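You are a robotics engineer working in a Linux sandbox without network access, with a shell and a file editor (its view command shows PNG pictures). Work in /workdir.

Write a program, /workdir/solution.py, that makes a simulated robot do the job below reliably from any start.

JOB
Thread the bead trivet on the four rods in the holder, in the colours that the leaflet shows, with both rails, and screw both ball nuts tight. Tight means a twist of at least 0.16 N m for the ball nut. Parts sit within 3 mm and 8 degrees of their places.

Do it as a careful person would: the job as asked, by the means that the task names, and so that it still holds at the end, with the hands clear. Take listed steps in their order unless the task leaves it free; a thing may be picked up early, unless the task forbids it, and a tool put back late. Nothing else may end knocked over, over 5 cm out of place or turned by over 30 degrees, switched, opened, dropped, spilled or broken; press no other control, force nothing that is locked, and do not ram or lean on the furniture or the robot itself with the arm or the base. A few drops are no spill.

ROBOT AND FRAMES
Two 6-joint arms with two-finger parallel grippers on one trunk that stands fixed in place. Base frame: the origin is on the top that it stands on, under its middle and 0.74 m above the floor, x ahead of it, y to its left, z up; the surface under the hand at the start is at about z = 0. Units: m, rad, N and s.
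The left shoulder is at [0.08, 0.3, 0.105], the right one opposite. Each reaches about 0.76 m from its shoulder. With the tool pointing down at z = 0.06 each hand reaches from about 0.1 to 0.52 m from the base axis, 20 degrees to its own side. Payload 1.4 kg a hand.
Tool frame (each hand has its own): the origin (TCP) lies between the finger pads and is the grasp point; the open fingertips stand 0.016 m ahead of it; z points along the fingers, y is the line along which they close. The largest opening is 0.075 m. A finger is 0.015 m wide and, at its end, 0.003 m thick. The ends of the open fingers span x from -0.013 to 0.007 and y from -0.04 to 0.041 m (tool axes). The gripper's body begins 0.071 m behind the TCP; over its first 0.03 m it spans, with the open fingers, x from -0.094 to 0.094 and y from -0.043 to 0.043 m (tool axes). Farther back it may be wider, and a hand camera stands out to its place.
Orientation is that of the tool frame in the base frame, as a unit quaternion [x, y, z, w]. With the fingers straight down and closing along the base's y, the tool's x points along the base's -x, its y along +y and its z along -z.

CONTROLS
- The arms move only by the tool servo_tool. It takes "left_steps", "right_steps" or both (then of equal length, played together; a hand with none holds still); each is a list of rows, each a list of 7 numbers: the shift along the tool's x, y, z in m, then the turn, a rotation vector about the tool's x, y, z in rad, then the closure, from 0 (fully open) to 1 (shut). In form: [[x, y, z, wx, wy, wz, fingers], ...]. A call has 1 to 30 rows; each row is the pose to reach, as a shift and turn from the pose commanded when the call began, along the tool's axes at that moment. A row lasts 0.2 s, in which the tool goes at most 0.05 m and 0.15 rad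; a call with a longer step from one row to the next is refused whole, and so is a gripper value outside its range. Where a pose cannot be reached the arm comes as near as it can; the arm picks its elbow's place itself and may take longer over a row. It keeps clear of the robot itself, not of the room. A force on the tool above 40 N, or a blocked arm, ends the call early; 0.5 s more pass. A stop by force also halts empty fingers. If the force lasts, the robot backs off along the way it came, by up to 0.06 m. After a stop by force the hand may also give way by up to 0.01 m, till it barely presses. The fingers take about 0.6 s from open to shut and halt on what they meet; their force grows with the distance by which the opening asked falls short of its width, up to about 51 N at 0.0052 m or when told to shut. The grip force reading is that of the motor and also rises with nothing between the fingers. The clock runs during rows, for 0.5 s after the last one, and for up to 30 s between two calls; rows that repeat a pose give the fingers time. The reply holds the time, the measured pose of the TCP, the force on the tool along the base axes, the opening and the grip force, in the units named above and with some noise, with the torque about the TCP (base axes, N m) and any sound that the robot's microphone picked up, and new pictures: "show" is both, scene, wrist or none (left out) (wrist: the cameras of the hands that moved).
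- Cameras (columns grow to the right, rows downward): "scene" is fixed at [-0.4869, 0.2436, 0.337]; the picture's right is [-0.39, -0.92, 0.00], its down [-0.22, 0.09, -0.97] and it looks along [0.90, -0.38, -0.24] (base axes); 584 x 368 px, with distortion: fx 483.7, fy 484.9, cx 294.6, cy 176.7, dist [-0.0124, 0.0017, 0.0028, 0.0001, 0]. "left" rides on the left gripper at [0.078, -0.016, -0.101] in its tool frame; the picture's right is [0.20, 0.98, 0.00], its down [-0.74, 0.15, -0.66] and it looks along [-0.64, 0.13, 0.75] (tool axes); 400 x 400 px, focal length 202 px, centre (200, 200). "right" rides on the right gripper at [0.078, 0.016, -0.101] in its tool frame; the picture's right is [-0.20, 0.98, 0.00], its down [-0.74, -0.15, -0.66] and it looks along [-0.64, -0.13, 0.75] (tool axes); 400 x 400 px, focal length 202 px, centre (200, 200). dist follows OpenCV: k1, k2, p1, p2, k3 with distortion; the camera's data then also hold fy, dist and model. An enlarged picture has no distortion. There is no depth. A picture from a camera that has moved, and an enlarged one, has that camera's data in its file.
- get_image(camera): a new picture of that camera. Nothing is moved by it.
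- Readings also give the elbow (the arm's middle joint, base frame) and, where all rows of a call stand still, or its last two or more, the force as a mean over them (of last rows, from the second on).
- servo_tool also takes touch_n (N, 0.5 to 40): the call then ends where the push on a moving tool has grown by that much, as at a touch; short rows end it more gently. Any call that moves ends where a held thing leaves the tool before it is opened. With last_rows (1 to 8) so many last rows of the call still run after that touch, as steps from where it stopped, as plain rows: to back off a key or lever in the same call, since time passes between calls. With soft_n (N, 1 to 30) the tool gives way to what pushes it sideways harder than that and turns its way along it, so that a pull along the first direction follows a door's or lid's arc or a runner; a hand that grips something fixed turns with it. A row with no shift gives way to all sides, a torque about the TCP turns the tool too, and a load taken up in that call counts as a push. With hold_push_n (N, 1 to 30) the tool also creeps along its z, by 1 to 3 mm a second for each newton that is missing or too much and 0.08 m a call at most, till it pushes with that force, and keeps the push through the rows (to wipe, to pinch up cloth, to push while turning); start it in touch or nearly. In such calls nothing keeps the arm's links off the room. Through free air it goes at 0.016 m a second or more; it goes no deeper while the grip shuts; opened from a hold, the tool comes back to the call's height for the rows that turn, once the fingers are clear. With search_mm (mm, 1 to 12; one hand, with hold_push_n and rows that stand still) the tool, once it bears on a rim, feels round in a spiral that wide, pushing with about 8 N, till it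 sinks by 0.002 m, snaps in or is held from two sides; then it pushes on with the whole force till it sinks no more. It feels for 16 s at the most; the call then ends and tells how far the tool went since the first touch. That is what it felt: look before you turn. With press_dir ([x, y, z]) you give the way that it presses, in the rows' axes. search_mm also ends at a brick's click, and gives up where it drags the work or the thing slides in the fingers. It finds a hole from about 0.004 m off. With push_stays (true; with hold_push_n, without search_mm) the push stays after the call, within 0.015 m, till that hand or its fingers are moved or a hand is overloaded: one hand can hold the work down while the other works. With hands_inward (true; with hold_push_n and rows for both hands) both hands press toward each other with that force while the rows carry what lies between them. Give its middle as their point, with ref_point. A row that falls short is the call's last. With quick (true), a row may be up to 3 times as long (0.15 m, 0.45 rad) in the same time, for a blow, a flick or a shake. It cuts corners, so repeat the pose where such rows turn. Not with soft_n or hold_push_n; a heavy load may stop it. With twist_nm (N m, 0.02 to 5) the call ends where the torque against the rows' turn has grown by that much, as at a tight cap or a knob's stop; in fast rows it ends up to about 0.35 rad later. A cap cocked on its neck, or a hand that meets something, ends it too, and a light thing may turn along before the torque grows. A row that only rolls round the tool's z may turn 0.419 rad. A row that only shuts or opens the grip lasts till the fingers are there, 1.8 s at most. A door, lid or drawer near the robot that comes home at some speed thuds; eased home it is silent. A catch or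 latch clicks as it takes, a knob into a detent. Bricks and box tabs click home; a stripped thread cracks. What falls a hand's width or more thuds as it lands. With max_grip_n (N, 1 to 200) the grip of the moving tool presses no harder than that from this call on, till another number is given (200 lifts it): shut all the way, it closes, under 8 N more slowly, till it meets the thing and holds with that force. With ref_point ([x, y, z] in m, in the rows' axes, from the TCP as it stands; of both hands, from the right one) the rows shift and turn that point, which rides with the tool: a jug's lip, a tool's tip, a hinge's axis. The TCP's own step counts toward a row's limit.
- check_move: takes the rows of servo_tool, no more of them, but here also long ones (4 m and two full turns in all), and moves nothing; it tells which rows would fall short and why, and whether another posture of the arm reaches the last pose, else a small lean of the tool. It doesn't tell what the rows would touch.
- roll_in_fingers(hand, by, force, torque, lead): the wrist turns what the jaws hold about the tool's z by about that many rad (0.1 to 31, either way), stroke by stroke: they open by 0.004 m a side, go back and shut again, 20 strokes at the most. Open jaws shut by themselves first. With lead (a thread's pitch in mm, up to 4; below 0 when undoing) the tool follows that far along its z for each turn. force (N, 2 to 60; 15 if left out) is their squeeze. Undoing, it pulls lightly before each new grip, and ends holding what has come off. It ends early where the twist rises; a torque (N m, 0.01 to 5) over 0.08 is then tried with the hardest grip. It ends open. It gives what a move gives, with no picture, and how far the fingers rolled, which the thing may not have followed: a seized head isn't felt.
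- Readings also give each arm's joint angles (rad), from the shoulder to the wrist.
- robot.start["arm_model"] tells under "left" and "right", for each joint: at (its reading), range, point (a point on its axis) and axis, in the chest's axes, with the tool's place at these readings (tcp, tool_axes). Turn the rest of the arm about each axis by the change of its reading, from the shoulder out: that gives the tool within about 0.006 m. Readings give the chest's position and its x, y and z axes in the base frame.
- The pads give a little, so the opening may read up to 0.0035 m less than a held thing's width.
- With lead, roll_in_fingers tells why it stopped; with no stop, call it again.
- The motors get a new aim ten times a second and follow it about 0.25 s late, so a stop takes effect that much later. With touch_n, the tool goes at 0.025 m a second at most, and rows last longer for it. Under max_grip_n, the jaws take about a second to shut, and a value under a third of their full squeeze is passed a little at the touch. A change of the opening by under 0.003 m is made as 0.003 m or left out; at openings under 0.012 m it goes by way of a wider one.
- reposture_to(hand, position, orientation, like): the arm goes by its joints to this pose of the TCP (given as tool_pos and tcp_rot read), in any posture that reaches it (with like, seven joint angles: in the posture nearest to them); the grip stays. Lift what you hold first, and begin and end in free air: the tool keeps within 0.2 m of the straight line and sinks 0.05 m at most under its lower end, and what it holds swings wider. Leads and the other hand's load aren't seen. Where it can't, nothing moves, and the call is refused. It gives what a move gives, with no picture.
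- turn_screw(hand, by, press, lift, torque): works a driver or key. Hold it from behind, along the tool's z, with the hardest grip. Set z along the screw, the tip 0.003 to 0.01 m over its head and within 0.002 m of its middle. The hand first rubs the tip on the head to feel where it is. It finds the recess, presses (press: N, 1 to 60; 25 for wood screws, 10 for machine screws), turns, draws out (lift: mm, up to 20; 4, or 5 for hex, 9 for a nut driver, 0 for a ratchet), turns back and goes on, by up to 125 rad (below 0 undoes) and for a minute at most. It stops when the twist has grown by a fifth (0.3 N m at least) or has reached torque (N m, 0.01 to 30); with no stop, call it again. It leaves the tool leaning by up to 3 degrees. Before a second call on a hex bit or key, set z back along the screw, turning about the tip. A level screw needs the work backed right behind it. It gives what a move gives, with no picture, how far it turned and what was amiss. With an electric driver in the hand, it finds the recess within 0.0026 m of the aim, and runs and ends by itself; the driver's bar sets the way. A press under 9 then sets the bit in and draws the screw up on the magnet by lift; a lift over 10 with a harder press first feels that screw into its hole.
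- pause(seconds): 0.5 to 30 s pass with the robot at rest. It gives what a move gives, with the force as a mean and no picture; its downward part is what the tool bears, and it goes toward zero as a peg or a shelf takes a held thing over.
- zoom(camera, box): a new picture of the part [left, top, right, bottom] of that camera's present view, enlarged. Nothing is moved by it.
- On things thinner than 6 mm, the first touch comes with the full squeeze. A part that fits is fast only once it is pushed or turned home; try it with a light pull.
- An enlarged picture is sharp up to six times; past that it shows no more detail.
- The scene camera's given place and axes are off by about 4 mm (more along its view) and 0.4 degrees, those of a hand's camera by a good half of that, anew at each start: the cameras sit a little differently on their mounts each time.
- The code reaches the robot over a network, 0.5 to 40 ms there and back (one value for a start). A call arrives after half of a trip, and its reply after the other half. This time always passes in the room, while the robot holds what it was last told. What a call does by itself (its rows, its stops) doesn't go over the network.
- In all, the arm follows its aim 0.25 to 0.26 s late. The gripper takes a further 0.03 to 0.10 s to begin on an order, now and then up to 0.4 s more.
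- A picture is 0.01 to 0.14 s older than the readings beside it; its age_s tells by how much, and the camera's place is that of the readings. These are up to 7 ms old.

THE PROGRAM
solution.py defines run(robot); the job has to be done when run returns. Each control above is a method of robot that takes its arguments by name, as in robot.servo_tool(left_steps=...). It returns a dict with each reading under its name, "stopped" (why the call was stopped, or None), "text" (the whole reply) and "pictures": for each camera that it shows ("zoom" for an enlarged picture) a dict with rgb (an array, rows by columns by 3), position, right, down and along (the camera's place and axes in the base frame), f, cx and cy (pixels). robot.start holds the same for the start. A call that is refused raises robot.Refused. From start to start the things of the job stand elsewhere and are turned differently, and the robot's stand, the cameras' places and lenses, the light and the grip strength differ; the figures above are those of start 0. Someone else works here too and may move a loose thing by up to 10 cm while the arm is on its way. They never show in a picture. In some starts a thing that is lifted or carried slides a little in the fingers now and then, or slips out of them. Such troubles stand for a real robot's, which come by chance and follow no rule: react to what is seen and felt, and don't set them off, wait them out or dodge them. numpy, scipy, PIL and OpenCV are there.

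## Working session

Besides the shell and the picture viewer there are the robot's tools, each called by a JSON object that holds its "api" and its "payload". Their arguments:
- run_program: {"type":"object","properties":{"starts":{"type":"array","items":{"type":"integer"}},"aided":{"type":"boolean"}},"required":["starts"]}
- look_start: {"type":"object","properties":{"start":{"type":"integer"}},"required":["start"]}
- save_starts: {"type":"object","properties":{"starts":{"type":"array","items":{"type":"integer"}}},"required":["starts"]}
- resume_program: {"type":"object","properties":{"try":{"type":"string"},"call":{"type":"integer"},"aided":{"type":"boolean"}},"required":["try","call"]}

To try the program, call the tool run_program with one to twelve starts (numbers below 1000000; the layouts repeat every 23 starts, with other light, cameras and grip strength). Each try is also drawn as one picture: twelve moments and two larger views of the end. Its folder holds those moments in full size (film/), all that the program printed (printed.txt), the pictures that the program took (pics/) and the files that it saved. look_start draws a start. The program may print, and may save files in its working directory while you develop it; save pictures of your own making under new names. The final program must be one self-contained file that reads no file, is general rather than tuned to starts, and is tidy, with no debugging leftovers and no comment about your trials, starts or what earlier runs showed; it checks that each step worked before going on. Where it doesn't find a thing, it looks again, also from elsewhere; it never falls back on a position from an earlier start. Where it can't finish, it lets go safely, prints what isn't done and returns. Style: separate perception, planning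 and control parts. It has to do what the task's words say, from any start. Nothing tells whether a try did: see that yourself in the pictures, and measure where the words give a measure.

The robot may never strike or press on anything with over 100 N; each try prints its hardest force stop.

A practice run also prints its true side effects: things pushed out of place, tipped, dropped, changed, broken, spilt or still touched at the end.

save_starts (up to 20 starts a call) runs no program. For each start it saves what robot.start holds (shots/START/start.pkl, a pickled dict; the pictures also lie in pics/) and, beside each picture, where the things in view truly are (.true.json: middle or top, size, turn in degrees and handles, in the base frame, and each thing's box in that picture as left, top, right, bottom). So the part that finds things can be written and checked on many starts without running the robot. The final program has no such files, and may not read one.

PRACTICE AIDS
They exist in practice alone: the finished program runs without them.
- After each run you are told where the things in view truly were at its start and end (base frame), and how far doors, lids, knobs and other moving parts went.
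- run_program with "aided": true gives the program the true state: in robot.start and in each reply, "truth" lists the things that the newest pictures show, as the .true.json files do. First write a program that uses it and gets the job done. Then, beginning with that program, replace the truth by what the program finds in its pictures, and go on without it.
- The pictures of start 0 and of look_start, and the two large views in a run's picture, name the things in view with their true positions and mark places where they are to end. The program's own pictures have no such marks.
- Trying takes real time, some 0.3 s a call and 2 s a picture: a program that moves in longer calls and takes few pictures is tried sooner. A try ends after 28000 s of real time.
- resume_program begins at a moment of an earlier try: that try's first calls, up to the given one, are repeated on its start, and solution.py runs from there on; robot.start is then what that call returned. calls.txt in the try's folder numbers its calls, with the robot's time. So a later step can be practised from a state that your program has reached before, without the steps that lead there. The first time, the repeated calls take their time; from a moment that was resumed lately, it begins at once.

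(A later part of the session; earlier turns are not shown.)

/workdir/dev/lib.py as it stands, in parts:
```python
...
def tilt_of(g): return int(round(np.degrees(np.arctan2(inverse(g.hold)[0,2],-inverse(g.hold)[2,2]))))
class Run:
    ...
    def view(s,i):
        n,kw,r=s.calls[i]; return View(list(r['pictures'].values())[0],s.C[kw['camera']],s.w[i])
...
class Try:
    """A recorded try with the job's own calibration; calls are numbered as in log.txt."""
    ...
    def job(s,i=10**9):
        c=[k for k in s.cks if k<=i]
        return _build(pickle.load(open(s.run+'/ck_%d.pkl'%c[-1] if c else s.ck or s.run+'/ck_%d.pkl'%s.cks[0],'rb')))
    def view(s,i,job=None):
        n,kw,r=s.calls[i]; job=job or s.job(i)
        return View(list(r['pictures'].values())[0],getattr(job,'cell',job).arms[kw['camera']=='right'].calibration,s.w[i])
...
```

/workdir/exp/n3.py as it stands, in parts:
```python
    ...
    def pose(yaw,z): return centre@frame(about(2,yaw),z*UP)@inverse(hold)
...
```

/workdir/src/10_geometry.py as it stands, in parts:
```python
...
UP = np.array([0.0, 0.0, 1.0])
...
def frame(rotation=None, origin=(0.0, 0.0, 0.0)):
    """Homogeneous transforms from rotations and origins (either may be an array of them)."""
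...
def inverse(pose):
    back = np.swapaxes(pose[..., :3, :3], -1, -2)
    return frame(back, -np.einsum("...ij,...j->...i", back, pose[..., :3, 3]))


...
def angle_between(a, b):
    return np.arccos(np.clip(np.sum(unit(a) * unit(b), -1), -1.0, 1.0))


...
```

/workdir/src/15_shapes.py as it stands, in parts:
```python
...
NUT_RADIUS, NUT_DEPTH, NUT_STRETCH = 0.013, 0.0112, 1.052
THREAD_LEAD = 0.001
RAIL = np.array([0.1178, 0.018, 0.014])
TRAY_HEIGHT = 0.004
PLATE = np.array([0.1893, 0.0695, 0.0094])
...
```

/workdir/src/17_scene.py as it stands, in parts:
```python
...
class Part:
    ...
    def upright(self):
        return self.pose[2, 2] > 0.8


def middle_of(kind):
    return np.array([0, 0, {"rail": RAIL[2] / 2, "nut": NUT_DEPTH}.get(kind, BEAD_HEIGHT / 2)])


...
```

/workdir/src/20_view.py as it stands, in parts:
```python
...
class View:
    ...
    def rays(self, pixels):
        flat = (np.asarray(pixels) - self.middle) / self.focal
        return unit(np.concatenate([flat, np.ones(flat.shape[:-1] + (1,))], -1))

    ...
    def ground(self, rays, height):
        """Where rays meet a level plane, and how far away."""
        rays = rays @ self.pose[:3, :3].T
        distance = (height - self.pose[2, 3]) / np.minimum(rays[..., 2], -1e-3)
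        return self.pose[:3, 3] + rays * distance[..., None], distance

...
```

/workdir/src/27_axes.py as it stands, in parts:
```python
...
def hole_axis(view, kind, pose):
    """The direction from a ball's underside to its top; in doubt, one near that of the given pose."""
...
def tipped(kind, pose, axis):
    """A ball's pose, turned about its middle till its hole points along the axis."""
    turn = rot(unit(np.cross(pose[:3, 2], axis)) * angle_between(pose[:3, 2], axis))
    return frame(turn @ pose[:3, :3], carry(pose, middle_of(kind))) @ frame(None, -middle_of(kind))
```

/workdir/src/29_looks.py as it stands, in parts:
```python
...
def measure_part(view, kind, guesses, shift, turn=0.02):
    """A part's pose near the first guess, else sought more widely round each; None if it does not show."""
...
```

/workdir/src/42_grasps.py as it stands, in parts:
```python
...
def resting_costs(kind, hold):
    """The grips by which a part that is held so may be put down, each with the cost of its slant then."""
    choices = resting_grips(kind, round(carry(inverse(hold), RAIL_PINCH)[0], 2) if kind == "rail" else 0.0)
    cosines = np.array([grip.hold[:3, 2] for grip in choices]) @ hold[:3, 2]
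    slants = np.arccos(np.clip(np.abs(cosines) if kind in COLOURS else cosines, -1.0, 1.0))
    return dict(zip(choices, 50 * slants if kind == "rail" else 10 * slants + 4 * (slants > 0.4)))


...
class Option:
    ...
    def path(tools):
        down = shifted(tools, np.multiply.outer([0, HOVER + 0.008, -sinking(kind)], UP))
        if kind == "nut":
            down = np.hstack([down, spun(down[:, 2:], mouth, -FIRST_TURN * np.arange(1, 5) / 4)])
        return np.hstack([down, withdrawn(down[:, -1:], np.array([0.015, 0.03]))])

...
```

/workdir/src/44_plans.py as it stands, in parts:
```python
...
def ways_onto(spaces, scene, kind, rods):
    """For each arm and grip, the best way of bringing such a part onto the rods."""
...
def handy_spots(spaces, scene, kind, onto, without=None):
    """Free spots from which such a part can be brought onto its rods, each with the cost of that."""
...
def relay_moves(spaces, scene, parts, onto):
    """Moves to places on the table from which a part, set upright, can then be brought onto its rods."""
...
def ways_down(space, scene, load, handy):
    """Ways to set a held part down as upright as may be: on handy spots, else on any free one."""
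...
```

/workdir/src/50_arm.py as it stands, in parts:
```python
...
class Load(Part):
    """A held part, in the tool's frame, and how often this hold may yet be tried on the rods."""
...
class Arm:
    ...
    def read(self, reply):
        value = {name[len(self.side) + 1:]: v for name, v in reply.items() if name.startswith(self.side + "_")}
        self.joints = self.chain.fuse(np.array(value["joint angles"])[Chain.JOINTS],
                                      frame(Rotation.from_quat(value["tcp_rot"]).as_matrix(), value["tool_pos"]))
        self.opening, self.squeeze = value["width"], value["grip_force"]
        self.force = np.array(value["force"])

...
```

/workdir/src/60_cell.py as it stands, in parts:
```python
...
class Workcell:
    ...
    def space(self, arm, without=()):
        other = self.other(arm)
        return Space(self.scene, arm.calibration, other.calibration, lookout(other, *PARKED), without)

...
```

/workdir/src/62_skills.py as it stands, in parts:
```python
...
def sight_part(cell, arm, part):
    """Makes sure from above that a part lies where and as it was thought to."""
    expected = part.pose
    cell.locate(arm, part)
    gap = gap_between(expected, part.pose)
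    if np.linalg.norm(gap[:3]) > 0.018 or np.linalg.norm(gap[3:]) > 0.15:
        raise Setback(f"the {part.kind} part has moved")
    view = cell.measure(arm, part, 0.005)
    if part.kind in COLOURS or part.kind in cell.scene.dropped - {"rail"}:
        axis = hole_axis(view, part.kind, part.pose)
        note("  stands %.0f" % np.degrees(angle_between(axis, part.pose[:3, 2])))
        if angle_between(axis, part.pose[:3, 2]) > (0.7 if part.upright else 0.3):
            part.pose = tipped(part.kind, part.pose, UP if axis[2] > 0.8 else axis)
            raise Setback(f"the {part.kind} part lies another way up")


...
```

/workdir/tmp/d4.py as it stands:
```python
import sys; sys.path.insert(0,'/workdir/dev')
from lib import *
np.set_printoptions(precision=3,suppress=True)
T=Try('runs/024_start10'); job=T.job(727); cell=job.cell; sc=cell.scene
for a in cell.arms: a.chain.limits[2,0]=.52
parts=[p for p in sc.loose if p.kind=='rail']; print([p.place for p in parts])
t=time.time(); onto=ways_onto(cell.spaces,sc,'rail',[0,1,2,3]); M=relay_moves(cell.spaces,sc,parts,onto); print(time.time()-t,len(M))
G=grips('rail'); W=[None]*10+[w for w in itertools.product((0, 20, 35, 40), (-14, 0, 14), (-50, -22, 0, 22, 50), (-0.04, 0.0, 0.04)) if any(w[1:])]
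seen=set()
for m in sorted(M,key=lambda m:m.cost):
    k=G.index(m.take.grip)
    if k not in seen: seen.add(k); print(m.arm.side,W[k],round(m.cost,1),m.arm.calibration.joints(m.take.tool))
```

```bash
cd /workdir && python3 - <<'E'
def sub(f,a,b):
    s=open(f).read(); assert s.count(a)==1,(f,a,s.count(a)); open(f,'w').write(s.replace(a,b))
sub('src/62_skills.py','''> (0.7 if part.upright else 0.3):
            part.pose = tipped(part.kind, part.pose, UP if axis[2] > 0.8 else axis)''','''> SLANT:
            part.pose = tipped(part.kind, part.pose, UP if angle_between(axis, UP) < SLANT else axis)''')
sub('src/17_scene.py','return self.pose[2, 2] > 0.8','return self.pose[2, 2] > np.cos(SLANT)')
sub('src/15_shapes.py','THREAD_LEAD = 0.001\n','THREAD_LEAD = 0.001\nSLANT = 0.42  # a bead or nut that leans less than this drops onto its flat end\n')
sub('src/42_grasps.py','(slants > 0.4)','(slants > SLANT)')
E
cat > tmp/d15.py <<'E'
import sys; sys.path.insert(0,'/workdir/dev')
from lib import *
np.set_printoptions(precision=2,suppress=True)
for run,i in (('026_start30',519),('026_start34',527),('026_start34',530),('026_start34',558)):
    T=Try('runs/'+run); job=T.job(i); cell=job.cell; sc=cell.scene; v=T.view(i,job)
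    P=[p for p in sc.loose if p.kind=='pink']
    eye=v.pose[:3,3]; c=v.ground(v.rays(v.size/2),.0125)[0]
    part=min(P,key=lambda p:np.linalg.norm(p.middle-c)); part.pose=frame(None,c-middle_of('pink'))
    part.pose=measure_part(v,'pink',[part.pose],.005); ax=hole_axis(v,'pink',part.pose); part.pose=tipped('pink',part.pose,ax)
    t=time.time(); onto=ways_onto(cell.spaces,sc,'pink',[1]); M=relay_moves(cell.spaces,sc,[part],onto)
    print(run,i,part.middle*1e3,ax,len(M),'%.1fs'%(time.time()-t))
    seen=[]
    for m in sorted(M,key=lambda m:m.cost):
        if m.take in seen: continue
        seen.append(m.take); 
        if len(seen)>3: break
        load=Load('pink',inverse(m.take.tool)@part.pose); sc.loose.remove(part)
        put=min(ways_down(cell.space(m.arm),sc,load,handy_spots(cell.spaces,sc,'pink',onto)),key=lambda o:o.cost); sc.loose.append(part)
        print('   ',m.arm.side,'cost %.1f'%m.cost,'tilt',tilt_of(m.take.grip),'direct',m.take.grip.direct,'-> put tilt',tilt_of(put.grip),'slant %.0f'%np.degrees(angle_between(put.grip.hold[:3,2],load.pose[:3,2])),put.part[:3,3]*1e3)
E
python3 tmp/d15.py; python3 - <<'E'
import re
s=open('/workdir/tmp/d4.py').read().replace("W=[None]*10","W=[None]*10")
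open('/workdir/tmp/d4.py','w').write(s)
E
python3 tmp/d4.py; (python3 tmp/plan_all.py 0 > tmp/p0.txt 2>&1 &  python3 tmp/plan_all.py 1 > tmp/p1.txt 2>&1; wait); cat tmp/p0.txt tmp/p1.txt | sed -E 's/(pi|pu|te|cr)[LR][0-9-]+\/[0-9]+ //g'
```

```text
026_start30 519 [ 443.16 -322.56   15.77] [-0.62  0.31  0.72] 4957 12.8s
    right cost 9.2 tilt 20 direct False -> put tilt -5 slant 20 [ 300. -480.    0.]
    right cost 9.4 tilt 20 direct False -> put tilt -10 slant 15 [ 300. -480.    0.]
    right cost 9.5 tilt 20 direct False -> put tilt 0 slant 24 [ 330. -450.    0.]
026_start34 527 [404.14 438.23  12.1 ] [ 0.48 -0.57  0.67] 4310 15.0s
    left cost 4.1 tilt 15 direct True -> put tilt -35 slant 2 [300. 450.   0.]
    left cost 4.3 tilt 0 direct True -> put tilt 45 slant 3 [420. 540.   0.]
    left cost 4.6 tilt 20 direct True -> put tilt -25 slant 8 [300. 450.   0.]
026_start34 530 [193.24 -31.26  16.2 ] [-0.95  0.08  0.29] 5526 18.5s
    left cost 5.6 tilt 20 direct True -> put tilt -35 slant 19 [300. 450.   0.]
    right cost 5.7 tilt 20 direct True -> put tilt -35 slant 18 [240. -60.   0.]
    right cost 9.3 tilt -15 direct True -> put tilt 40 slant 22 [330. -30.   0.]
026_start34 558 [298.   -28.25  15.55] [-0.39 -0.9  -0.2 ] 5464 13.4s
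    left cost 8.2 tilt 40 direct True -> put tilt -35 slant 157 [300. 450.   0.]
    right cost 8.5 tilt 45 direct False -> put tilt -35 slant 22 [240. -60.   0.]
    left cost 10.9 tilt -10 direct False -> put tilt 45 slant 156 [420. 540.   0.]
[array([ 0.702, -0.288,  0.   ])]
0.8257317543029785 85
right (40, -14, -50, 0.0) 14.5 [-0.018  1.054  0.798  0.568  1.328 -0.519]
right (40, -14, -50, 0.04) 15.9 [ 0.054  1.069  0.77   0.571  1.376 -0.464]
right (40, -14, -50, -0.04) 16.1 [-0.091  1.061  0.782  0.59   1.281 -0.575]
start0 14s max 3.3 (raL 2) raL30/2 (raR 8) raL40/5 nuR15/2 [right 20 130] nuL35/4 [right 20 135]
start4 8s max 0.7 raL35/2 (raR 9) raL40/5 nuR20/2 [right 20 130] nuR15/2 [right 20 130]
start8 8s max 1.3 raL35/2 (raR 6) raL40/5 nuR20/2 [right 25 130] nuR15/2 [right 20 130]
start11 29s max 8.2 (raL 4) raR40/3 (raL 9) raR40/5 nuL15/2 [left 20 135] (nuR 11) nuL20/2 [left 25 135]
start15 7s max 0.9 raR40/5 (raL 8) raR40/6 nuL20/2 [left 20 130] nuL20/3 [left 25 135]
start18 13s max 3.7 raR20/1 (raL 6) raR15/4 nuR15/2 [right 20 130] nuR20/2 [right 20 130]
start2 6s max 0.4 raL30/2 raL40/7 nuR15/2 [right 25 135] nuL40/4 [left 30 130]
start7 10s max 2.0 raL35/2 (raR 6) raL40/5 nuR20/2 [right 20 130] nuR15/2 [right 20 135]
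start9 9s max 0.9 raL30/4 (raR 8) raL40/5 nuR20/2 [right 20 130] nuL35/3 [right 20 135]
start12 10s max 1.8 raL30/4 (raR 6) raL40/5 nuR20/2 [right 20 125] nuL35/3 [right 20 130]
start16 6s max 0.8 raL30/2 (raR 7) raL40/5 nuR20/3 [right 35 130] nuR30/4 [right 35 135]
start19 6s max 0.6 raR20/2 raR40/7 nuR15/2 [right 20 130] nuL25/3 [right 20 130]
```

```bash
cd /workdir && ls && wc -l src/* && cat build.sh && cat exp/drops.py && cat exp/full.py
```

```text
__pycache__
build.sh
dev
exp
kin.py
mont.py
pics
runs
shots
solution.py
src
start0
tmp
    15 src/00_head.py
   169 src/10_geometry.py
    58 src/15_shapes.py
    60 src/17_scene.py
   115 src/20_view.py
   147 src/22_balls.py
   120 src/24_calibrate.py
    95 src/26_patterns.py
    64 src/27_axes.py
    55 src/27_leaflet.py
   168 src/28_edges.py
    95 src/29_looks.py
   151 src/40_space.py
   148 src/42_grasps.py
   144 src/44_plans.py
   237 src/50_arm.py
   202 src/60_cell.py
   256 src/62_skills.py
   131 src/64_job.py
  2430 total
#!/bin/bash
# build.sh [experiment.py] : concatenates the sources into solution.py; without an experiment the dev hooks are stripped
cd /workdir
if [ -n "$1" ]; then cat src/*.py dev/rec.py "$@" > solution.py; else cat src/*.py | grep -vE '^\s*(note|checkpoint)\(' > solution.py; fi
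python3 -m py_compile solution.py


# dev: drops are injected in mid-carry to practise the recovery; ends after a few steps
_run, _line_up, _call, _steps = run, line_up, Arm.call, assembly_steps
_DONE, _ARMED, _RNG = set(), [None], [None]
_DROPS, _LAST = (0, 1, 2, 3, 4, 5), 6
class _Stop(Exception): pass
def _injecting(self, control, **kw):
    key = self.side + '_steps'
    if _ARMED[0] is self and control == 'servo_tool' and len(kw[key]) >= 5:
        _ARMED[0] = None
        k = int(_RNG[0].integers(0, len(kw[key]) - 3))
        kw[key] = kw[key][:k] + [row[:6] + [0.5] for row in kw[key][k:k + 3]]
        self.read(_call(self, control, **kw)); self.rest()
        note('!!', Setback('injected drop near %s' % (self.tool[:3, 3] * 1e3)))
        raise Setback('lost')
    return _call(self, control, **kw)
Arm.call = _injecting
def line_up(cell, arm, rods, entry):
    n = len(cell.scene.threaded)
    if n in _DROPS and n not in _DONE:
        _DONE.add(n); cell.park(cell.other(arm)); _ARMED[0] = arm
    _line_up(cell, arm, rods, entry)
_checkpoint = checkpoint
def checkpoint(job):
    _checkpoint(job)
    if len(job.threaded) >= _LAST: raise _Stop
def run(robot):
    _RNG[0] = np.random.default_rng(int(abs(robot.start['left_tool_pos'][0]) * 1e4))
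    try: _run(Recorder(robot))
    except _Stop: print('all', _LAST, 'threaded')


_run = run
def run(robot):
    _run(Recorder(robot))
```

```bash
cd /workdir && cat src/64_job.py
```

```text
# ======================================================================================
# The job
# ======================================================================================

class Job:
    """Takes the assembly on step by step, and tries a step again after a setback."""

    PATIENCE = 20

    def __init__(self, robot):
        self.cell = Workcell(robot)
        self.steps, self.tight, self.stale, self.tried = None, 0, False, []

    @property
    def threaded(self):
        return self.cell.scene.threaded if self.steps else []

    @property
    def progress(self):
        return bool(self.steps) + len(self.threaded) + self.tight

    def work(self):
        """Returns None when the job is done, else the last setback."""
        best, idle, trouble = 0, 0, None
        while self.tight < 2:
            if idle > self.PATIENCE:
                return trouble or Setback("the parts could not be brought within reach")
            try:
                self.advance()
            except (Setback, ValueError) as setback:
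                note("!!", setback)
                trouble = setback
                self.recover(setback)
            idle += 1
            if self.progress > best:
                best, idle, self.cell.unrest, self.tried = self.progress, 0, 0, []
                checkpoint(self)
        return None

    def advance(self):
        holding = [arm for arm in self.cell.arms if arm.load]
        if self.steps is None:
            self.steps = assembly_steps(self.cell.survey())
        elif holding:
            self.deliver(holding[0], *self.steps[len(self.threaded)])
        elif sum(kind == "nut" for kind, _ in self.threaded) > self.tight:
            screw_down(self.cell)
            self.tight += 1
        else:
            self.fetch(*self.steps[len(self.threaded)])

    def fetch(self, kind, rods):
        cell = self.cell
        if self.stale or not any(part.kind == kind for part in cell.scene.loose):
            cell.search()
        self.stale = True
        parts = [part for part in cell.scene.loose if part.kind == kind]
        onto = ways_onto(cell.spaces, cell.scene, kind, rods)
        moves = direct_moves(cell.spaces, parts, onto)
        if not moves or cell.unrest > 3:
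            moves += relay_moves(cell.spaces, cell.scene, parts, onto)
        for move, (side, place) in itertools.product(moves, self.tried):
            move.cost += 2 * (side == move.arm.side and np.linalg.norm(place - move.part.place) < 0.015)
        move = cell.choose(moves, f"take a {kind} part")
        self.tried.append((move.arm.side, move.part.place))
        self.stale = False
        note("==", kind, rods, move.arm.side, move.part.place, move.direct, "%.1f" % move.cost)
        pick(cell, move)

    def deliver(self, arm, kind, rods):
        cell, load = self.cell, arm.load
        cell.recall_holder(arm)
        options = []
        if load.chances > 0:
            options = rod_options(cell.space(arm), cell.scene.holder, kind, rods, [Grip(load.pose, load.pose)])
        if options:
            load.chances -= 1
            thread(cell, arm, rods, inverse(cell.scene.holder) @ cell.choose(options, "thread it").part)
        else:
            self.put_by(arm, rods)

    def put_by(self, arm, rods):
        """Sets the held part down where it can be taken afresh."""
        cell, kind = self.cell, arm.load.kind
        handy = handy_spots(cell.spaces, cell.scene, kind, ways_onto(cell.spaces, cell.scene, kind, rods))
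        put = cell.choose(ways_down(cell.space(arm), cell.scene, arm.load, handy), f"set the {kind} part down")
        note("== put by", arm.side, put.part[:3, 3] * 1e3, "%.1f" % put.cost, "slant %.0f" % np.degrees(angle_between(put.grip.hold[:3, 2], arm.load.pose[:3, 2])))
        set_down(cell, arm, put)

    def recover(self, setback):
        cell = self.cell
        cell.unrest += 1
        for arm in cell.arms if self.steps else []:
            with suppress(Setback):
                back_off(cell, arm)
            if arm.load and not arm.holds:
                cell.scene.dropped.add(arm.load.kind)
                arm.load, self.stale = None, True
        if self.steps and isinstance(setback, Missing):
            kind = self.steps[len(self.threaded)][0]
            self.stale |= sum(part.kind == kind for part in cell.scene.loose) < cell.unused(kind)

    def leave(self):
        """Sets down what is held and takes both hands away."""
        for arm in self.cell.arms if self.steps else []:
            for attempt in range(4):
                try:
                    if arm.load and attempt < 2:
                        self.put_by(arm, self.steps[len(self.threaded)][1])
                    elif arm.load:
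                        let_go(arm)
                    self.cell.park(arm)
                    break
                except Setback as setback:
                    self.recover(setback)

    def undone(self):
        if self.steps is None:
            return "everything"
        left = [f"{kind} on rod {', '.join(str(rod + 1) for rod in rods)}"
                for kind, rods in self.steps[len(self.threaded):]]
        return "; ".join(left + [f"tightening {2 - self.tight} of the nuts"])


def run(robot):
    job = Job(robot)
    trouble = job.work()
    job.leave()
    print(f"Not done: {job.undone()} ({trouble})." if trouble else "The trivet is threaded and both nuts are tight.")
```

```bash
cd /workdir && cat src/60_cell.py src/62_skills.py
```

```text
# ---------------------------------------------------------------- getting about and looking round

SURVEY = np.array([(0.17, 10, -25, 0.16, 3), (0.17, 25, 25, 0.16, 3), (0.17, 40, 75, 0.16, 3),
                   (0.2, 65, 65, 0.25, 25), (0.2, 25, 25, 0.25, 25), (0.2, -15, -15, 0.25, 25)])
PARKED = (0.17, 0, 0, 0.19, 15)
STOCK = {"rail": 2, "nut": 2, **dict.fromkeys(COLOURS, 4)}


def lookout(arm, radius, bearing, facing, height, tilt):
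    """A posture by the tool's place from the arm's foot; bearing and facing are degrees toward the middle."""
    bearing, facing = np.radians([bearing, facing]) * -np.sign(arm.chain.foot[1])
    place = arm.chain.foot + [radius * np.cos(bearing), radius * np.sin(bearing), height]
    return arm.chain.solve(frame(hand_axes(facing, np.radians(tilt)), place))


class Workcell:
    """Both arms and what is known of the things round them.

    Its unrest grows with each setback, and makes it look from other places and choose other ways."""

    def __init__(self, robot):
        self.arms = [Arm(robot, side) for side in ("left", "right")]
        self.scene, self.sighted = None, {}
        self.unrest, self.random = 0, np.random.default_rng(0)

    def choose(self, options, what):
        if not options:
            raise Setback(f"no way was found to {what}")
        return min(options, key=lambda option: option.cost + 1.5 * self.unrest * self.random.random())

    def other(self, arm):
        return self.arms[1 - self.arms.index(arm)]

    def space(self, arm, without=()):
        other = self.other(arm)
        return Space(self.scene, arm.calibration, other.calibration, lookout(other, *PARKED), without)

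    @property
    def spaces(self):
        return {arm: partial(self.space, arm) for arm in self.arms}

    def park(self, arm):
        if np.abs(arm.joints - lookout(arm, *PARKED)).max() > 0.1:
            self.route(arm, lookout(arm, *PARKED))

    def travel(self, arm, goal):
        self.park(self.other(arm))
        self.route(arm, goal)

    def route(self, arm, goal):
        opening = max(arm.opening, FULL_OPENING * (1 - arm.closure))
        load = arm.load and moved(arm.load.pose, part_spheres(arm.load.kind))
        way = find_route(self.space(arm), arm.joints, goal, opening, load)
        if way is None:
            raise Setback(f"no clear way was found for the {arm.side} arm")
        arm.follow(way)

    def lookouts(self):
        return SURVEY + min(self.unrest, 2) * self.random.uniform([0, -5, -10, 0, -2], [0, 3, 10, 0.02, 2], SURVEY.shape)

    def survey(self):
        """Calibrates the arms and finds everything on the table; returns the colours that the leaflet shows."""
        views = []
        for arm in self.arms:
            arm.follow([lookout(arm, *PARKED)])
        for arm in self.arms:
            plain = []
            for spot in self.lookouts():
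                arm.follow([lookout(arm, *spot)])
                plain.append(arm.look())
                if spot[-1] > 15:
                    views += [arm.zoom([x, 110], 100) for x in (100, 300)]
            arm.follow([lookout(arm, *PARKED)])
            arm.calibration.mount = find_mount(plain)
            views += plain
        balls = [ball for view in views for ball in find_balls(view)]
        misfit = calibrate([arm.calibration for arm in self.arms], balls)
        note("misfit", misfit)
        if misfit > 0.008:
            raise Setback("the beads do not show well enough to calibrate the arms")
        for view in views:
            view.pose = view.calibration.camera(view.joints)
        holders, leaflets = find_standing(HOLDER_PATTERN, views), find_standing(LEAFLET_PATTERN, views)
        if not holders or not leaflets:
            raise Setback("the holder or the leaflet does not show")
        self.scene = Scene(holders[0][1], leaflets[0][1], [])
        readings = [read_drawing(view, self.scene.leaflet) for view in views]
        self.take_stock(views, balls)
        return bead_colours(readings) or self.study_leaflet(readings)

    def study_leaflet(self, readings):
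        for arm, spot in itertools.product(self.arms, self.lookouts()[3:]):
            self.travel(arm, lookout(arm, *spot))
            view = arm.zoom_on(carry(self.scene.leaflet, on_sheet(*DRAWING)), 0.08)
            readings.append(read_drawing(view, self.scene.leaflet))
            if bead_colours(readings):
                return bead_colours(readings)
        raise Setback("the leaflet cannot be read")

    def search(self):
        """Looks the whole table over again."""
        views = []
        for arm, spot in itertools.product(self.arms, self.lookouts()):
            with suppress(Setback):
                self.travel(arm, lookout(arm, *spot))
                views.append(arm.look())
                if spot[-1] > 15:
                    views += [arm.zoom([x, 110], 100) for x in (100, 300)]
        self.take_stock(views, [ball for view in views for ball in find_balls(view)])

    def take_stock(self, views, balls):
        scene = self.scene
        scene.bare = bare_table(views)
        for view in views:
            view.hide(carry(scene.leaflet, leaflet_corners()))
        groups = group([ball for ball in balls if lies_loose(ball, scene)], 0.03)
        groups.sort(key=lambda sightings: -sum(ball.support / ball.distance ** 2 for ball in sightings))
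        found = [Part(g[0].kind, frame(None, g[0].place - middle_of(g[0].kind))) for g in groups]
        for view in views:
            view.hide(carry(scene.holder, box_corners([SOCKET[0], SOCKET[1], scene.tops().max()])))
        found += [Part("rail", pose) for _, pose in find_standing(RAIL_PATTERN, views)]
        scene.loose = [part for kind in STOCK for part in [p for p in found if p.kind == kind][:self.unused(kind)]]
        note("stock", [(p.kind, *(p.place[:2] * 1e3).round().astype(int).tolist()) for p in scene.loose])

    def unused(self, kind):
        return STOCK[kind] - sum(threaded == kind for threaded, _ in self.scene.threaded)

    def locate(self, arm, part):
        """Finds a part again from close by, and every ball round it."""
        scene, view = self.scene, arm.look()
        view.hide(carry(scene.leaflet, leaflet_corners()))
        seen, balls = [], find_balls(view)
        faint = part.kind != "rail" and expected_ball(view, part)
        if faint and all(angle_between(faint.ray, ball.ray) > faint.angle for ball in balls):
            balls.append(faint)
        for ball in balls:
            if ball.distance < 0.35 and lies_loose(ball, scene):
                same = [p for p in scene.loose if p.kind == ball.kind and p not in seen
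                        and np.linalg.norm(p.middle - ball.place) < 0.025]
                if not same:
                    note("new", ball.kind, ball.place)
                    same = [Part(ball.kind, frame())]
                    scene.loose += same
                seen.append(min(same, key=lambda p: np.linalg.norm(p.middle - ball.place)))
                seen[-1].pose = shifted(seen[-1].pose, ball.place - seen[-1].middle)
        pose = refind_rail(view, part.pose) if part.kind == "rail" else part.pose if part in seen else None
        if pose is None:
            scene.loose.remove(part)
            raise Missing(f"the {part.kind} part is not where it was")
        part.pose = pose

    def measure(self, arm, part, shift):
        """Refines the pose of a part, given in the base frame, from a close-up; returns that view."""
        view = arm.close_up(part.kind, part.pose)
        pose = measure_part(view, part.kind, [part.pose], shift)
        if pose is None:
            raise Setback(f"the {part.kind} part does not show where it should be")
        part.pose = pose
        return view

    def measure_load(self, arm, hanging=True):
        """Finds how the held part lies in the fingers; a ball that may have rolled there is unfit for the rods."""
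        load = arm.load
        if not arm.holds:
            raise Setback(f"the {arm.side} hand has lost its part")
        view = arm.close_up(load.kind, arm.tool @ load.pose)
        tool = view.pose @ inverse(arm.calibration.mount)
        guesses = [tool @ shifted(load.pose, [0, 0, slide]) for slide in (0.0, 0.008)]
        pose = measure_part(view, load.kind, guesses, 0.003, 0.03)
        if pose is None:
            raise Setback(f"the {load.kind} part does not show between the fingers")
        leniency = 1 + 0.15 * self.unrest
        if hanging and load.kind in COLOURS:
            axis = hole_axis(view, load.kind, pose)
            note("  axis %.1f" % np.degrees(angle_between(axis, pose[:3, 2])), axis @ pose[:3, :3] * 57.3)
            if angle_between(axis, pose[:3, 2]) > 0.15 * leniency:
                pose, load.chances = tipped(load.kind, pose, axis), -1
        if hanging and load.kind == "nut" and np.linalg.norm(pose[:3, 3] - carry(tool, load.place)) > 0.003 * leniency:
            load.chances = -1
        load.pose = inverse(tool) @ pose
        return view

    def recall_holder(self, arm):
        """Goes by the holder's pose as this arm last saw it, since each arm errs in its own way."""
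        self.scene.holder = self.sighted.get(arm.side, self.scene.holder)

    def sight_holder(self, arm, doubt, hanging=True):
        """Measures the held part and the holder against each other."""
        views = [self.measure_load(arm, hanging)] if arm.load else []
        views.append(arm.zoom_on(carry(self.scene.holder, np.vstack([box_corners(PLATE), ROD_TIPS])), 0.01))
        for view in views if arm.load else []:
            view.hide(outline(arm.load.kind, arm.tool @ arm.load.pose, view))
        fit = fit_holder(views, self.scene, doubt)
        if fit.support < 0.6:
            fit = fit_holder(views, self.scene, 2.5 * doubt)
        note("  holder sup %.2f n %d doubt %.2f" % (fit.support, fit.count, fit.doubt(ROD_TIPS.mean(0)) * 1e3), "moved", gap_between(self.scene.holder, fit.pose, ROD_TIPS.mean(0)) * 1e3)
        if fit.support < 0.6:
            raise Setback("the holder does not show where it should be")
        self.scene.holder = self.sighted[arm.side] = fit.pose
        return views[-1]


# ---------------------------------------------------------------- taking and setting down

GRIP_FORCE = 25


def sight_part(cell, arm, part):
    """Makes sure from above that a part lies where and as it was thought to."""
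    expected = part.pose
    cell.locate(arm, part)
    gap = gap_between(expected, part.pose)
    if np.linalg.norm(gap[:3]) > 0.018 or np.linalg.norm(gap[3:]) > 0.15:
        raise Setback(f"the {part.kind} part has moved")
    view = cell.measure(arm, part, 0.005)
    if part.kind in COLOURS or part.kind in cell.scene.dropped - {"rail"}:
        axis = hole_axis(view, part.kind, part.pose)
        note("  stands %.0f" % np.degrees(angle_between(axis, part.pose[:3, 2])))
        if angle_between(axis, part.pose[:3, 2]) > SLANT:
            part.pose = tipped(part.kind, part.pose, UP if angle_between(axis, UP) < SLANT else axis)
            raise Setback(f"the {part.kind} part lies another way up")


def pick(cell, move):
    arm, part, grip = move.arm, move.part, move.take.grip
    to_tool, pinch = inverse(part.pose) @ move.take.tool, carry(grip.approach, middle_of(part.kind))
    arm.open_to(grip.opening(part.kind), at_once=False)
    cell.travel(arm, arm.posture_for(withdrawn(move.take.tool, STANDOFF)))
    sight_part(cell, arm, part)
    for _ in range(3):
        arm.aim(part.pose @ to_tool, pinch, 0.02, lambda miss: np.linalg.norm(miss[:3]) < 0.0012, tries=3)
        cell.measure(arm, part, 0.003)
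        note("  at", arm.miss(part.pose @ to_tool, pinch) * 1e3, "elbow %.2f" % arm.joints[2])
        if np.linalg.norm(arm.miss(part.pose @ to_tool, pinch)[:3]) < 0.0018:
            break
    goal = part.pose @ to_tool
    arm.sink(pinch, carry(goal, pinch)[2], 0.001)
    note("  down", gap_between(arm.tool, goal, pinch) * 1e3, arm.force)
    if part.kind == "rail" and not grip.direct:
        # Leaning jaws meet the table early when they are wide; half shut, they go deeper.
        arm.open_to(release_opening("rail"))
        arm.sink(pinch, carry(goal, pinch)[2], 0.001)
        note("  deeper", gap_between(arm.tool, goal, pinch) * 1e3, arm.force, arm.opening * 1e3)
    hold = grip.hold if part.kind == "rail" else inverse(arm.tool) @ part.pose
    hold = shifted(hold, carry(hold, middle_of(part.kind)) * [0, -1, 0])
    arm.load = Load(part.kind, hold, chances=3 * move.direct)
    cell.scene.loose.remove(part)
    arm.shut(GRIP_FORCE)
    if not arm.holds:
        raise Setback(f"the {arm.side} hand has missed its part")
    arm.glide(withdrawn(goal, STANDOFF))
    cell.measure_load(arm)
    note("  held", gap_between(grip.hold, arm.load.pose, middle_of(part.kind))[:3] * 1e3, arm.opening)


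def set_down(cell, arm, put):
    kind, middle = arm.load.kind, middle_of(arm.load.kind)
    cell.travel(arm, arm.posture_for(withdrawn(put.tool, STANDOFF)))
    with suppress(Setback):
        cell.measure_load(arm)
    if not arm.holds:
        raise Setback(f"the {arm.side} hand has lost its part")
    goal = shifted(put.tool, carry(put.part, middle) - carry(put.tool, arm.load.middle))
    arm.glide(shifted(goal, 0.008 * UP))
    arm.sink(arm.load.middle, carry(put.part, middle)[2] - 0.003, 0.001)
    note("  set", gap_between(arm.tool, goal, arm.load.middle) * 1e3, arm.force)
    cell.scene.loose.append(Part(kind, put.part))
    arm.load = None
    arm.open_to(put.grip.opening(kind))
    arm.glide(withdrawn(arm.tool, STANDOFF))


def let_go(arm):
    """Lowers the held part where it is until something bears it, and leaves it there."""
    load, arm.load = arm.load, None
    with suppress(Setback):
        arm.glide(shifted(arm.tool, (middle_of(load.kind) - carry(arm.tool, load.middle)) * UP), touch_n=5)
    arm.open_to(TURNING_OPENING)
    arm.glide(withdrawn(arm.tool, STANDOFF))


def back_off(cell, arm):
    """Lets go of what is not the arm's load, and leaves any narrow place the way it was entered."""
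    if arm.load:
        arm.shut(GRIP_FORCE)
    if not arm.holds and arm.closure == 1.0:
        arm.open_to(TURNING_OPENING)
    spheres = moved(arm.load.pose, part_spheres(arm.load.kind)) if arm.holds else None
    if cell.space(arm).clearance(arm.joints, arm.opening, spheres)[0] < 0.012:
        if arm.holds:
            arm.dip(np.zeros(3), arm.tool[2, 3] + 0.025)
        else:
            arm.glide(withdrawn(arm.tool, 0.03))


# ---------------------------------------------------------------- threading

def off_rods(cell, arm, rods):
    """Where the held part's underside is from the tips of its rods, in the holder's axes."""
    return carry(inverse(cell.scene.holder) @ arm.tool, arm.load.place) - mouth_of(rods)


def line_up(cell, arm, rods, entry):
    """Hovers with the held part so that a swing of the shoulder will set it on its rods."""
    load, scene = arm.load, cell.scene
    reach = ROD_TIPS[-1, 0] if load.kind == "rail" else 0.0
    gap = 0.007 + 0.4 * (ROD_TIPS[:, 2].max() - mouth_of(rods)[2])
    allowed = 0.0013 if load.kind in COLOURS else 0.0008

    def goal():
        return scene.holder @ entry @ inverse(load.pose)

    def size(miss):
        return max(np.linalg.norm(miss[:3]) + reach * abs(miss[5]), 0.03 * np.linalg.norm(miss[3:5]))

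    def sight(doubt):
        cell.sight_holder(arm, doubt)
        if load.chances < 0:
            raise Setback(f"the {load.kind} part has rolled in the fingers")

    aside = np.array([0.022, -0.032, 0.0] if load.kind == "rail" else [0.0]) * np.sign(arm.calibration.mount[1, 3])
    above = shifted(goal(), (HOVER + 0.008) * UP) @ frame(None, np.outer(aside, [0, 1, 0]))
    above = arm.posture_for(above)
    cell.travel(arm, above)
    arm.come_to(arm.posture_for(shifted(arm.calibration.tool(above), -0.008 * UP)), 0.7)
    sight(0.005)
    for _ in range(4):
        arm.aim(goal(), load.place, gap, lambda miss: size(miss) < 0.6 * allowed)
        note("  aimed", arm.miss(goal(), load.place) * 1e3)
        sight(0.001)
        note("  miss", arm.miss(goal(), load.place) * 1e3)
        if size(arm.miss(goal(), load.place)) < allowed:
            return
    if size(arm.miss(goal(), load.place)) > 2 * allowed:
        raise Setback(f"the {load.kind} part does not come to rest over its rod")


def slip_on(cell, arm, rods):
    """Lowers the held part onto its rods; a nut is pressed onto the thread and started on it."""
    load, scene = arm.load, cell.scene
    tips = carry(scene.holder, mouth_of(rods))[2]
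    with suppress(Setback):
        if load.kind == "nut":
            arm.dip(load.place, tips - 0.011)
        else:
            arm.sink(load.place, tips - sinking(load.kind), 0.003)
        cell.sight_holder(arm, 0.002, hanging=False)
    offset = off_rods(cell, arm, rods)
    note("  sunk", offset * 1e3, arm.force)
    # A nut hardly sinks, and one that has caught would lift the whole trivet: only a plain miss is taken back.
    sunk = -offset[2] < 0.009 if load.kind == "nut" else -offset[2] > 0.0045
    if np.hypot(*offset[:2]) > 0.005 or not sunk:
        raise Setback(f"the {load.kind} part has not gone onto its rod")
    if load.kind == "nut":
        axis = frame(scene.holder[:3, :3], carry(arm.tool, load.place))
        with suppress(Setback):
            arm.sweep(spun(shifted(arm.tool, -0.004 * UP), axis, -np.linspace(0, FIRST_TURN, 13)[1:]))


def thread(cell, arm, rods, entry):
    """Puts the held part on its rods, and looks whether it is there when it has left the fingers."""
    kind, scene = arm.load.kind, cell.scene
    try:
        line_up(cell, arm, rods, entry)
        slip_on(cell, arm, rods)
    except Setback:
        arm.shut(GRIP_FORCE)
        if arm.holds or np.hypot(*off_rods(cell, arm, rods)[:2]) > 0.01:
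            raise
    there, arm.load = arm.holds, None
    scene.threaded.append((kind, rods))
    with suppress(Setback):
        arm.open_to(release_opening(kind))
        arm.glide(withdrawn(arm.tool, 0.03))
        seen = shows_threaded(cell.sight_holder(arm, 0.002), scene)
        there = there if seen is None else seen
    if not there:
        scene.threaded.pop()
        scene.dropped.add(kind)
        raise Missing(f"the {kind} part is not on its rod")


# ---------------------------------------------------------------- screwing a nut down

# A stroke is given by its grip (N), the torque that ends it (N m) and its turn in a row (rad).
RUNNING = (28, 0.11, 0.125)
TIGHTENING = [(45, 0.25, 0.04)] * 2 + [(60, 0.23, 0.04)] * 2 + [(60, 0.2, 0.04)] * 4
NUT_TRAVEL = 0.0065


def turn_nut(stroke, nut, grip, twist, step, press=0.0005):
    """One stroke, and the way back with open fingers; returns after what turn the torque ended it, or inf."""
    arm = stroke.arm
    arm.shut(grip)
    if abs(arm.opening - width_of("nut") + 0.001) > 0.005:
        raise Setback("the fingers have missed the nut")
    start, bound = stroke.reached(nut.pose, arm.tool), False
    try:
        arm.sweep(stroke.arc(shifted(nut.pose, -press * UP), start, stroke.last, step), twist_nm=twist)
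    except Twisted:
        bound = True
    end = stroke.reached(nut.pose, arm.tool)
    note("  stroke %.0f" % np.degrees(start - end), bound, "w %.1f g %.0f" % (arm.opening * 1e3, arm.squeeze), (inverse(nut.pose) @ arm.tool @ stroke.hold)[:3, 3] * 1e3, arm.force)
    nut.pose = shifted(nut.pose, -(start - end) / (2 * np.pi) * THREAD_LEAD * UP)
    arm.open_to(TURNING_OPENING)
    arm.sweep(stroke.arc(nut.pose, end, stroke.first, 0.125))
    return start - end if bound else np.inf


def close_in(cell, stroke, seat):
    """Brings the open fingers round the nut, at the start of the stroke; returns the nut."""
    arm, scene = stroke.arm, cell.scene
    cell.recall_holder(arm)
    arm.open_to(TURNING_OPENING, at_once=False)
    above = withdrawn(stroke.tool(scene.holder @ seat, stroke.middle), np.array([STANDOFF, 0.035, 0.025]))
    cell.travel(arm, arm.posture_for(above))
    with suppress(Setback):
        cell.sight_holder(arm, 0.005)
    nut = Part("nut", scene.holder @ shifted(seat, NUT_TRAVEL / 2 * UP))
    cell.measure(arm, nut, 0.003)
    arm.glide(withdrawn(stroke.tool(nut.pose, stroke.middle), 0.015))
    cell.measure(arm, nut, 0.002)
    arm.glide(stroke.tool(nut.pose, stroke.middle), pace=0.005)
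    arm.sweep(stroke.arc(nut.pose, stroke.middle, stroke.first, 0.125))
    return nut


def screw_down(cell):
    """Runs the last threaded nut down its rod, then turns it firmly until it stands a tight twist at once."""
    scene, seat = cell.scene, cell.scene.stack()[-1].pose
    stroke = cell.choose(nut_strokes(cell.spaces, scene.holder @ seat), "turn the nut")
    note("== screw", stroke.arm.side, np.degrees([stroke.first, stroke.last]))
    nut = close_in(cell, stroke, seat)
    most = (NUT_TRAVEL / THREAD_LEAD + 1) * 2 * np.pi / (stroke.first - stroke.last)
    for count in range(int(most) + 1):
        if count % 3 == 0:
            with suppress(Setback):
                cell.measure(stroke.arm, nut, 0.002)
        if turn_nut(stroke, nut, *RUNNING, press=0.003 if count < 3 else 0.0005) < np.inf:
            break
    stops = 0
    for firmly in TIGHTENING:
        with suppress(Setback):
            cell.measure(stroke.arm, nut, 0.002)
        turn = turn_nut(stroke, nut, *firmly)
        stops = stops + 1 if turn < np.inf else 0
        if stops >= 2 and turn < 0.35:
            break
    stroke.arm.sweep(stroke.arc(nut.pose, stroke.first, stroke.middle, 0.125))
    stroke.arm.glide(withdrawn(stroke.arm.tool, 0.03))
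    cell.sight_holder(stroke.arm, 0.003)
    cell.measure(stroke.arm, nut, 0.002)
    gap = carry(inverse(scene.holder @ seat), nut.place)[2]
    note("  nut gap %.1f strokes %d stops %d" % (gap * 1e3, count, stops))
    if stops < 2 or (gap > 0.002 and count < 0.6 * most):
        raise Setback("the nut is not down and tight")
```

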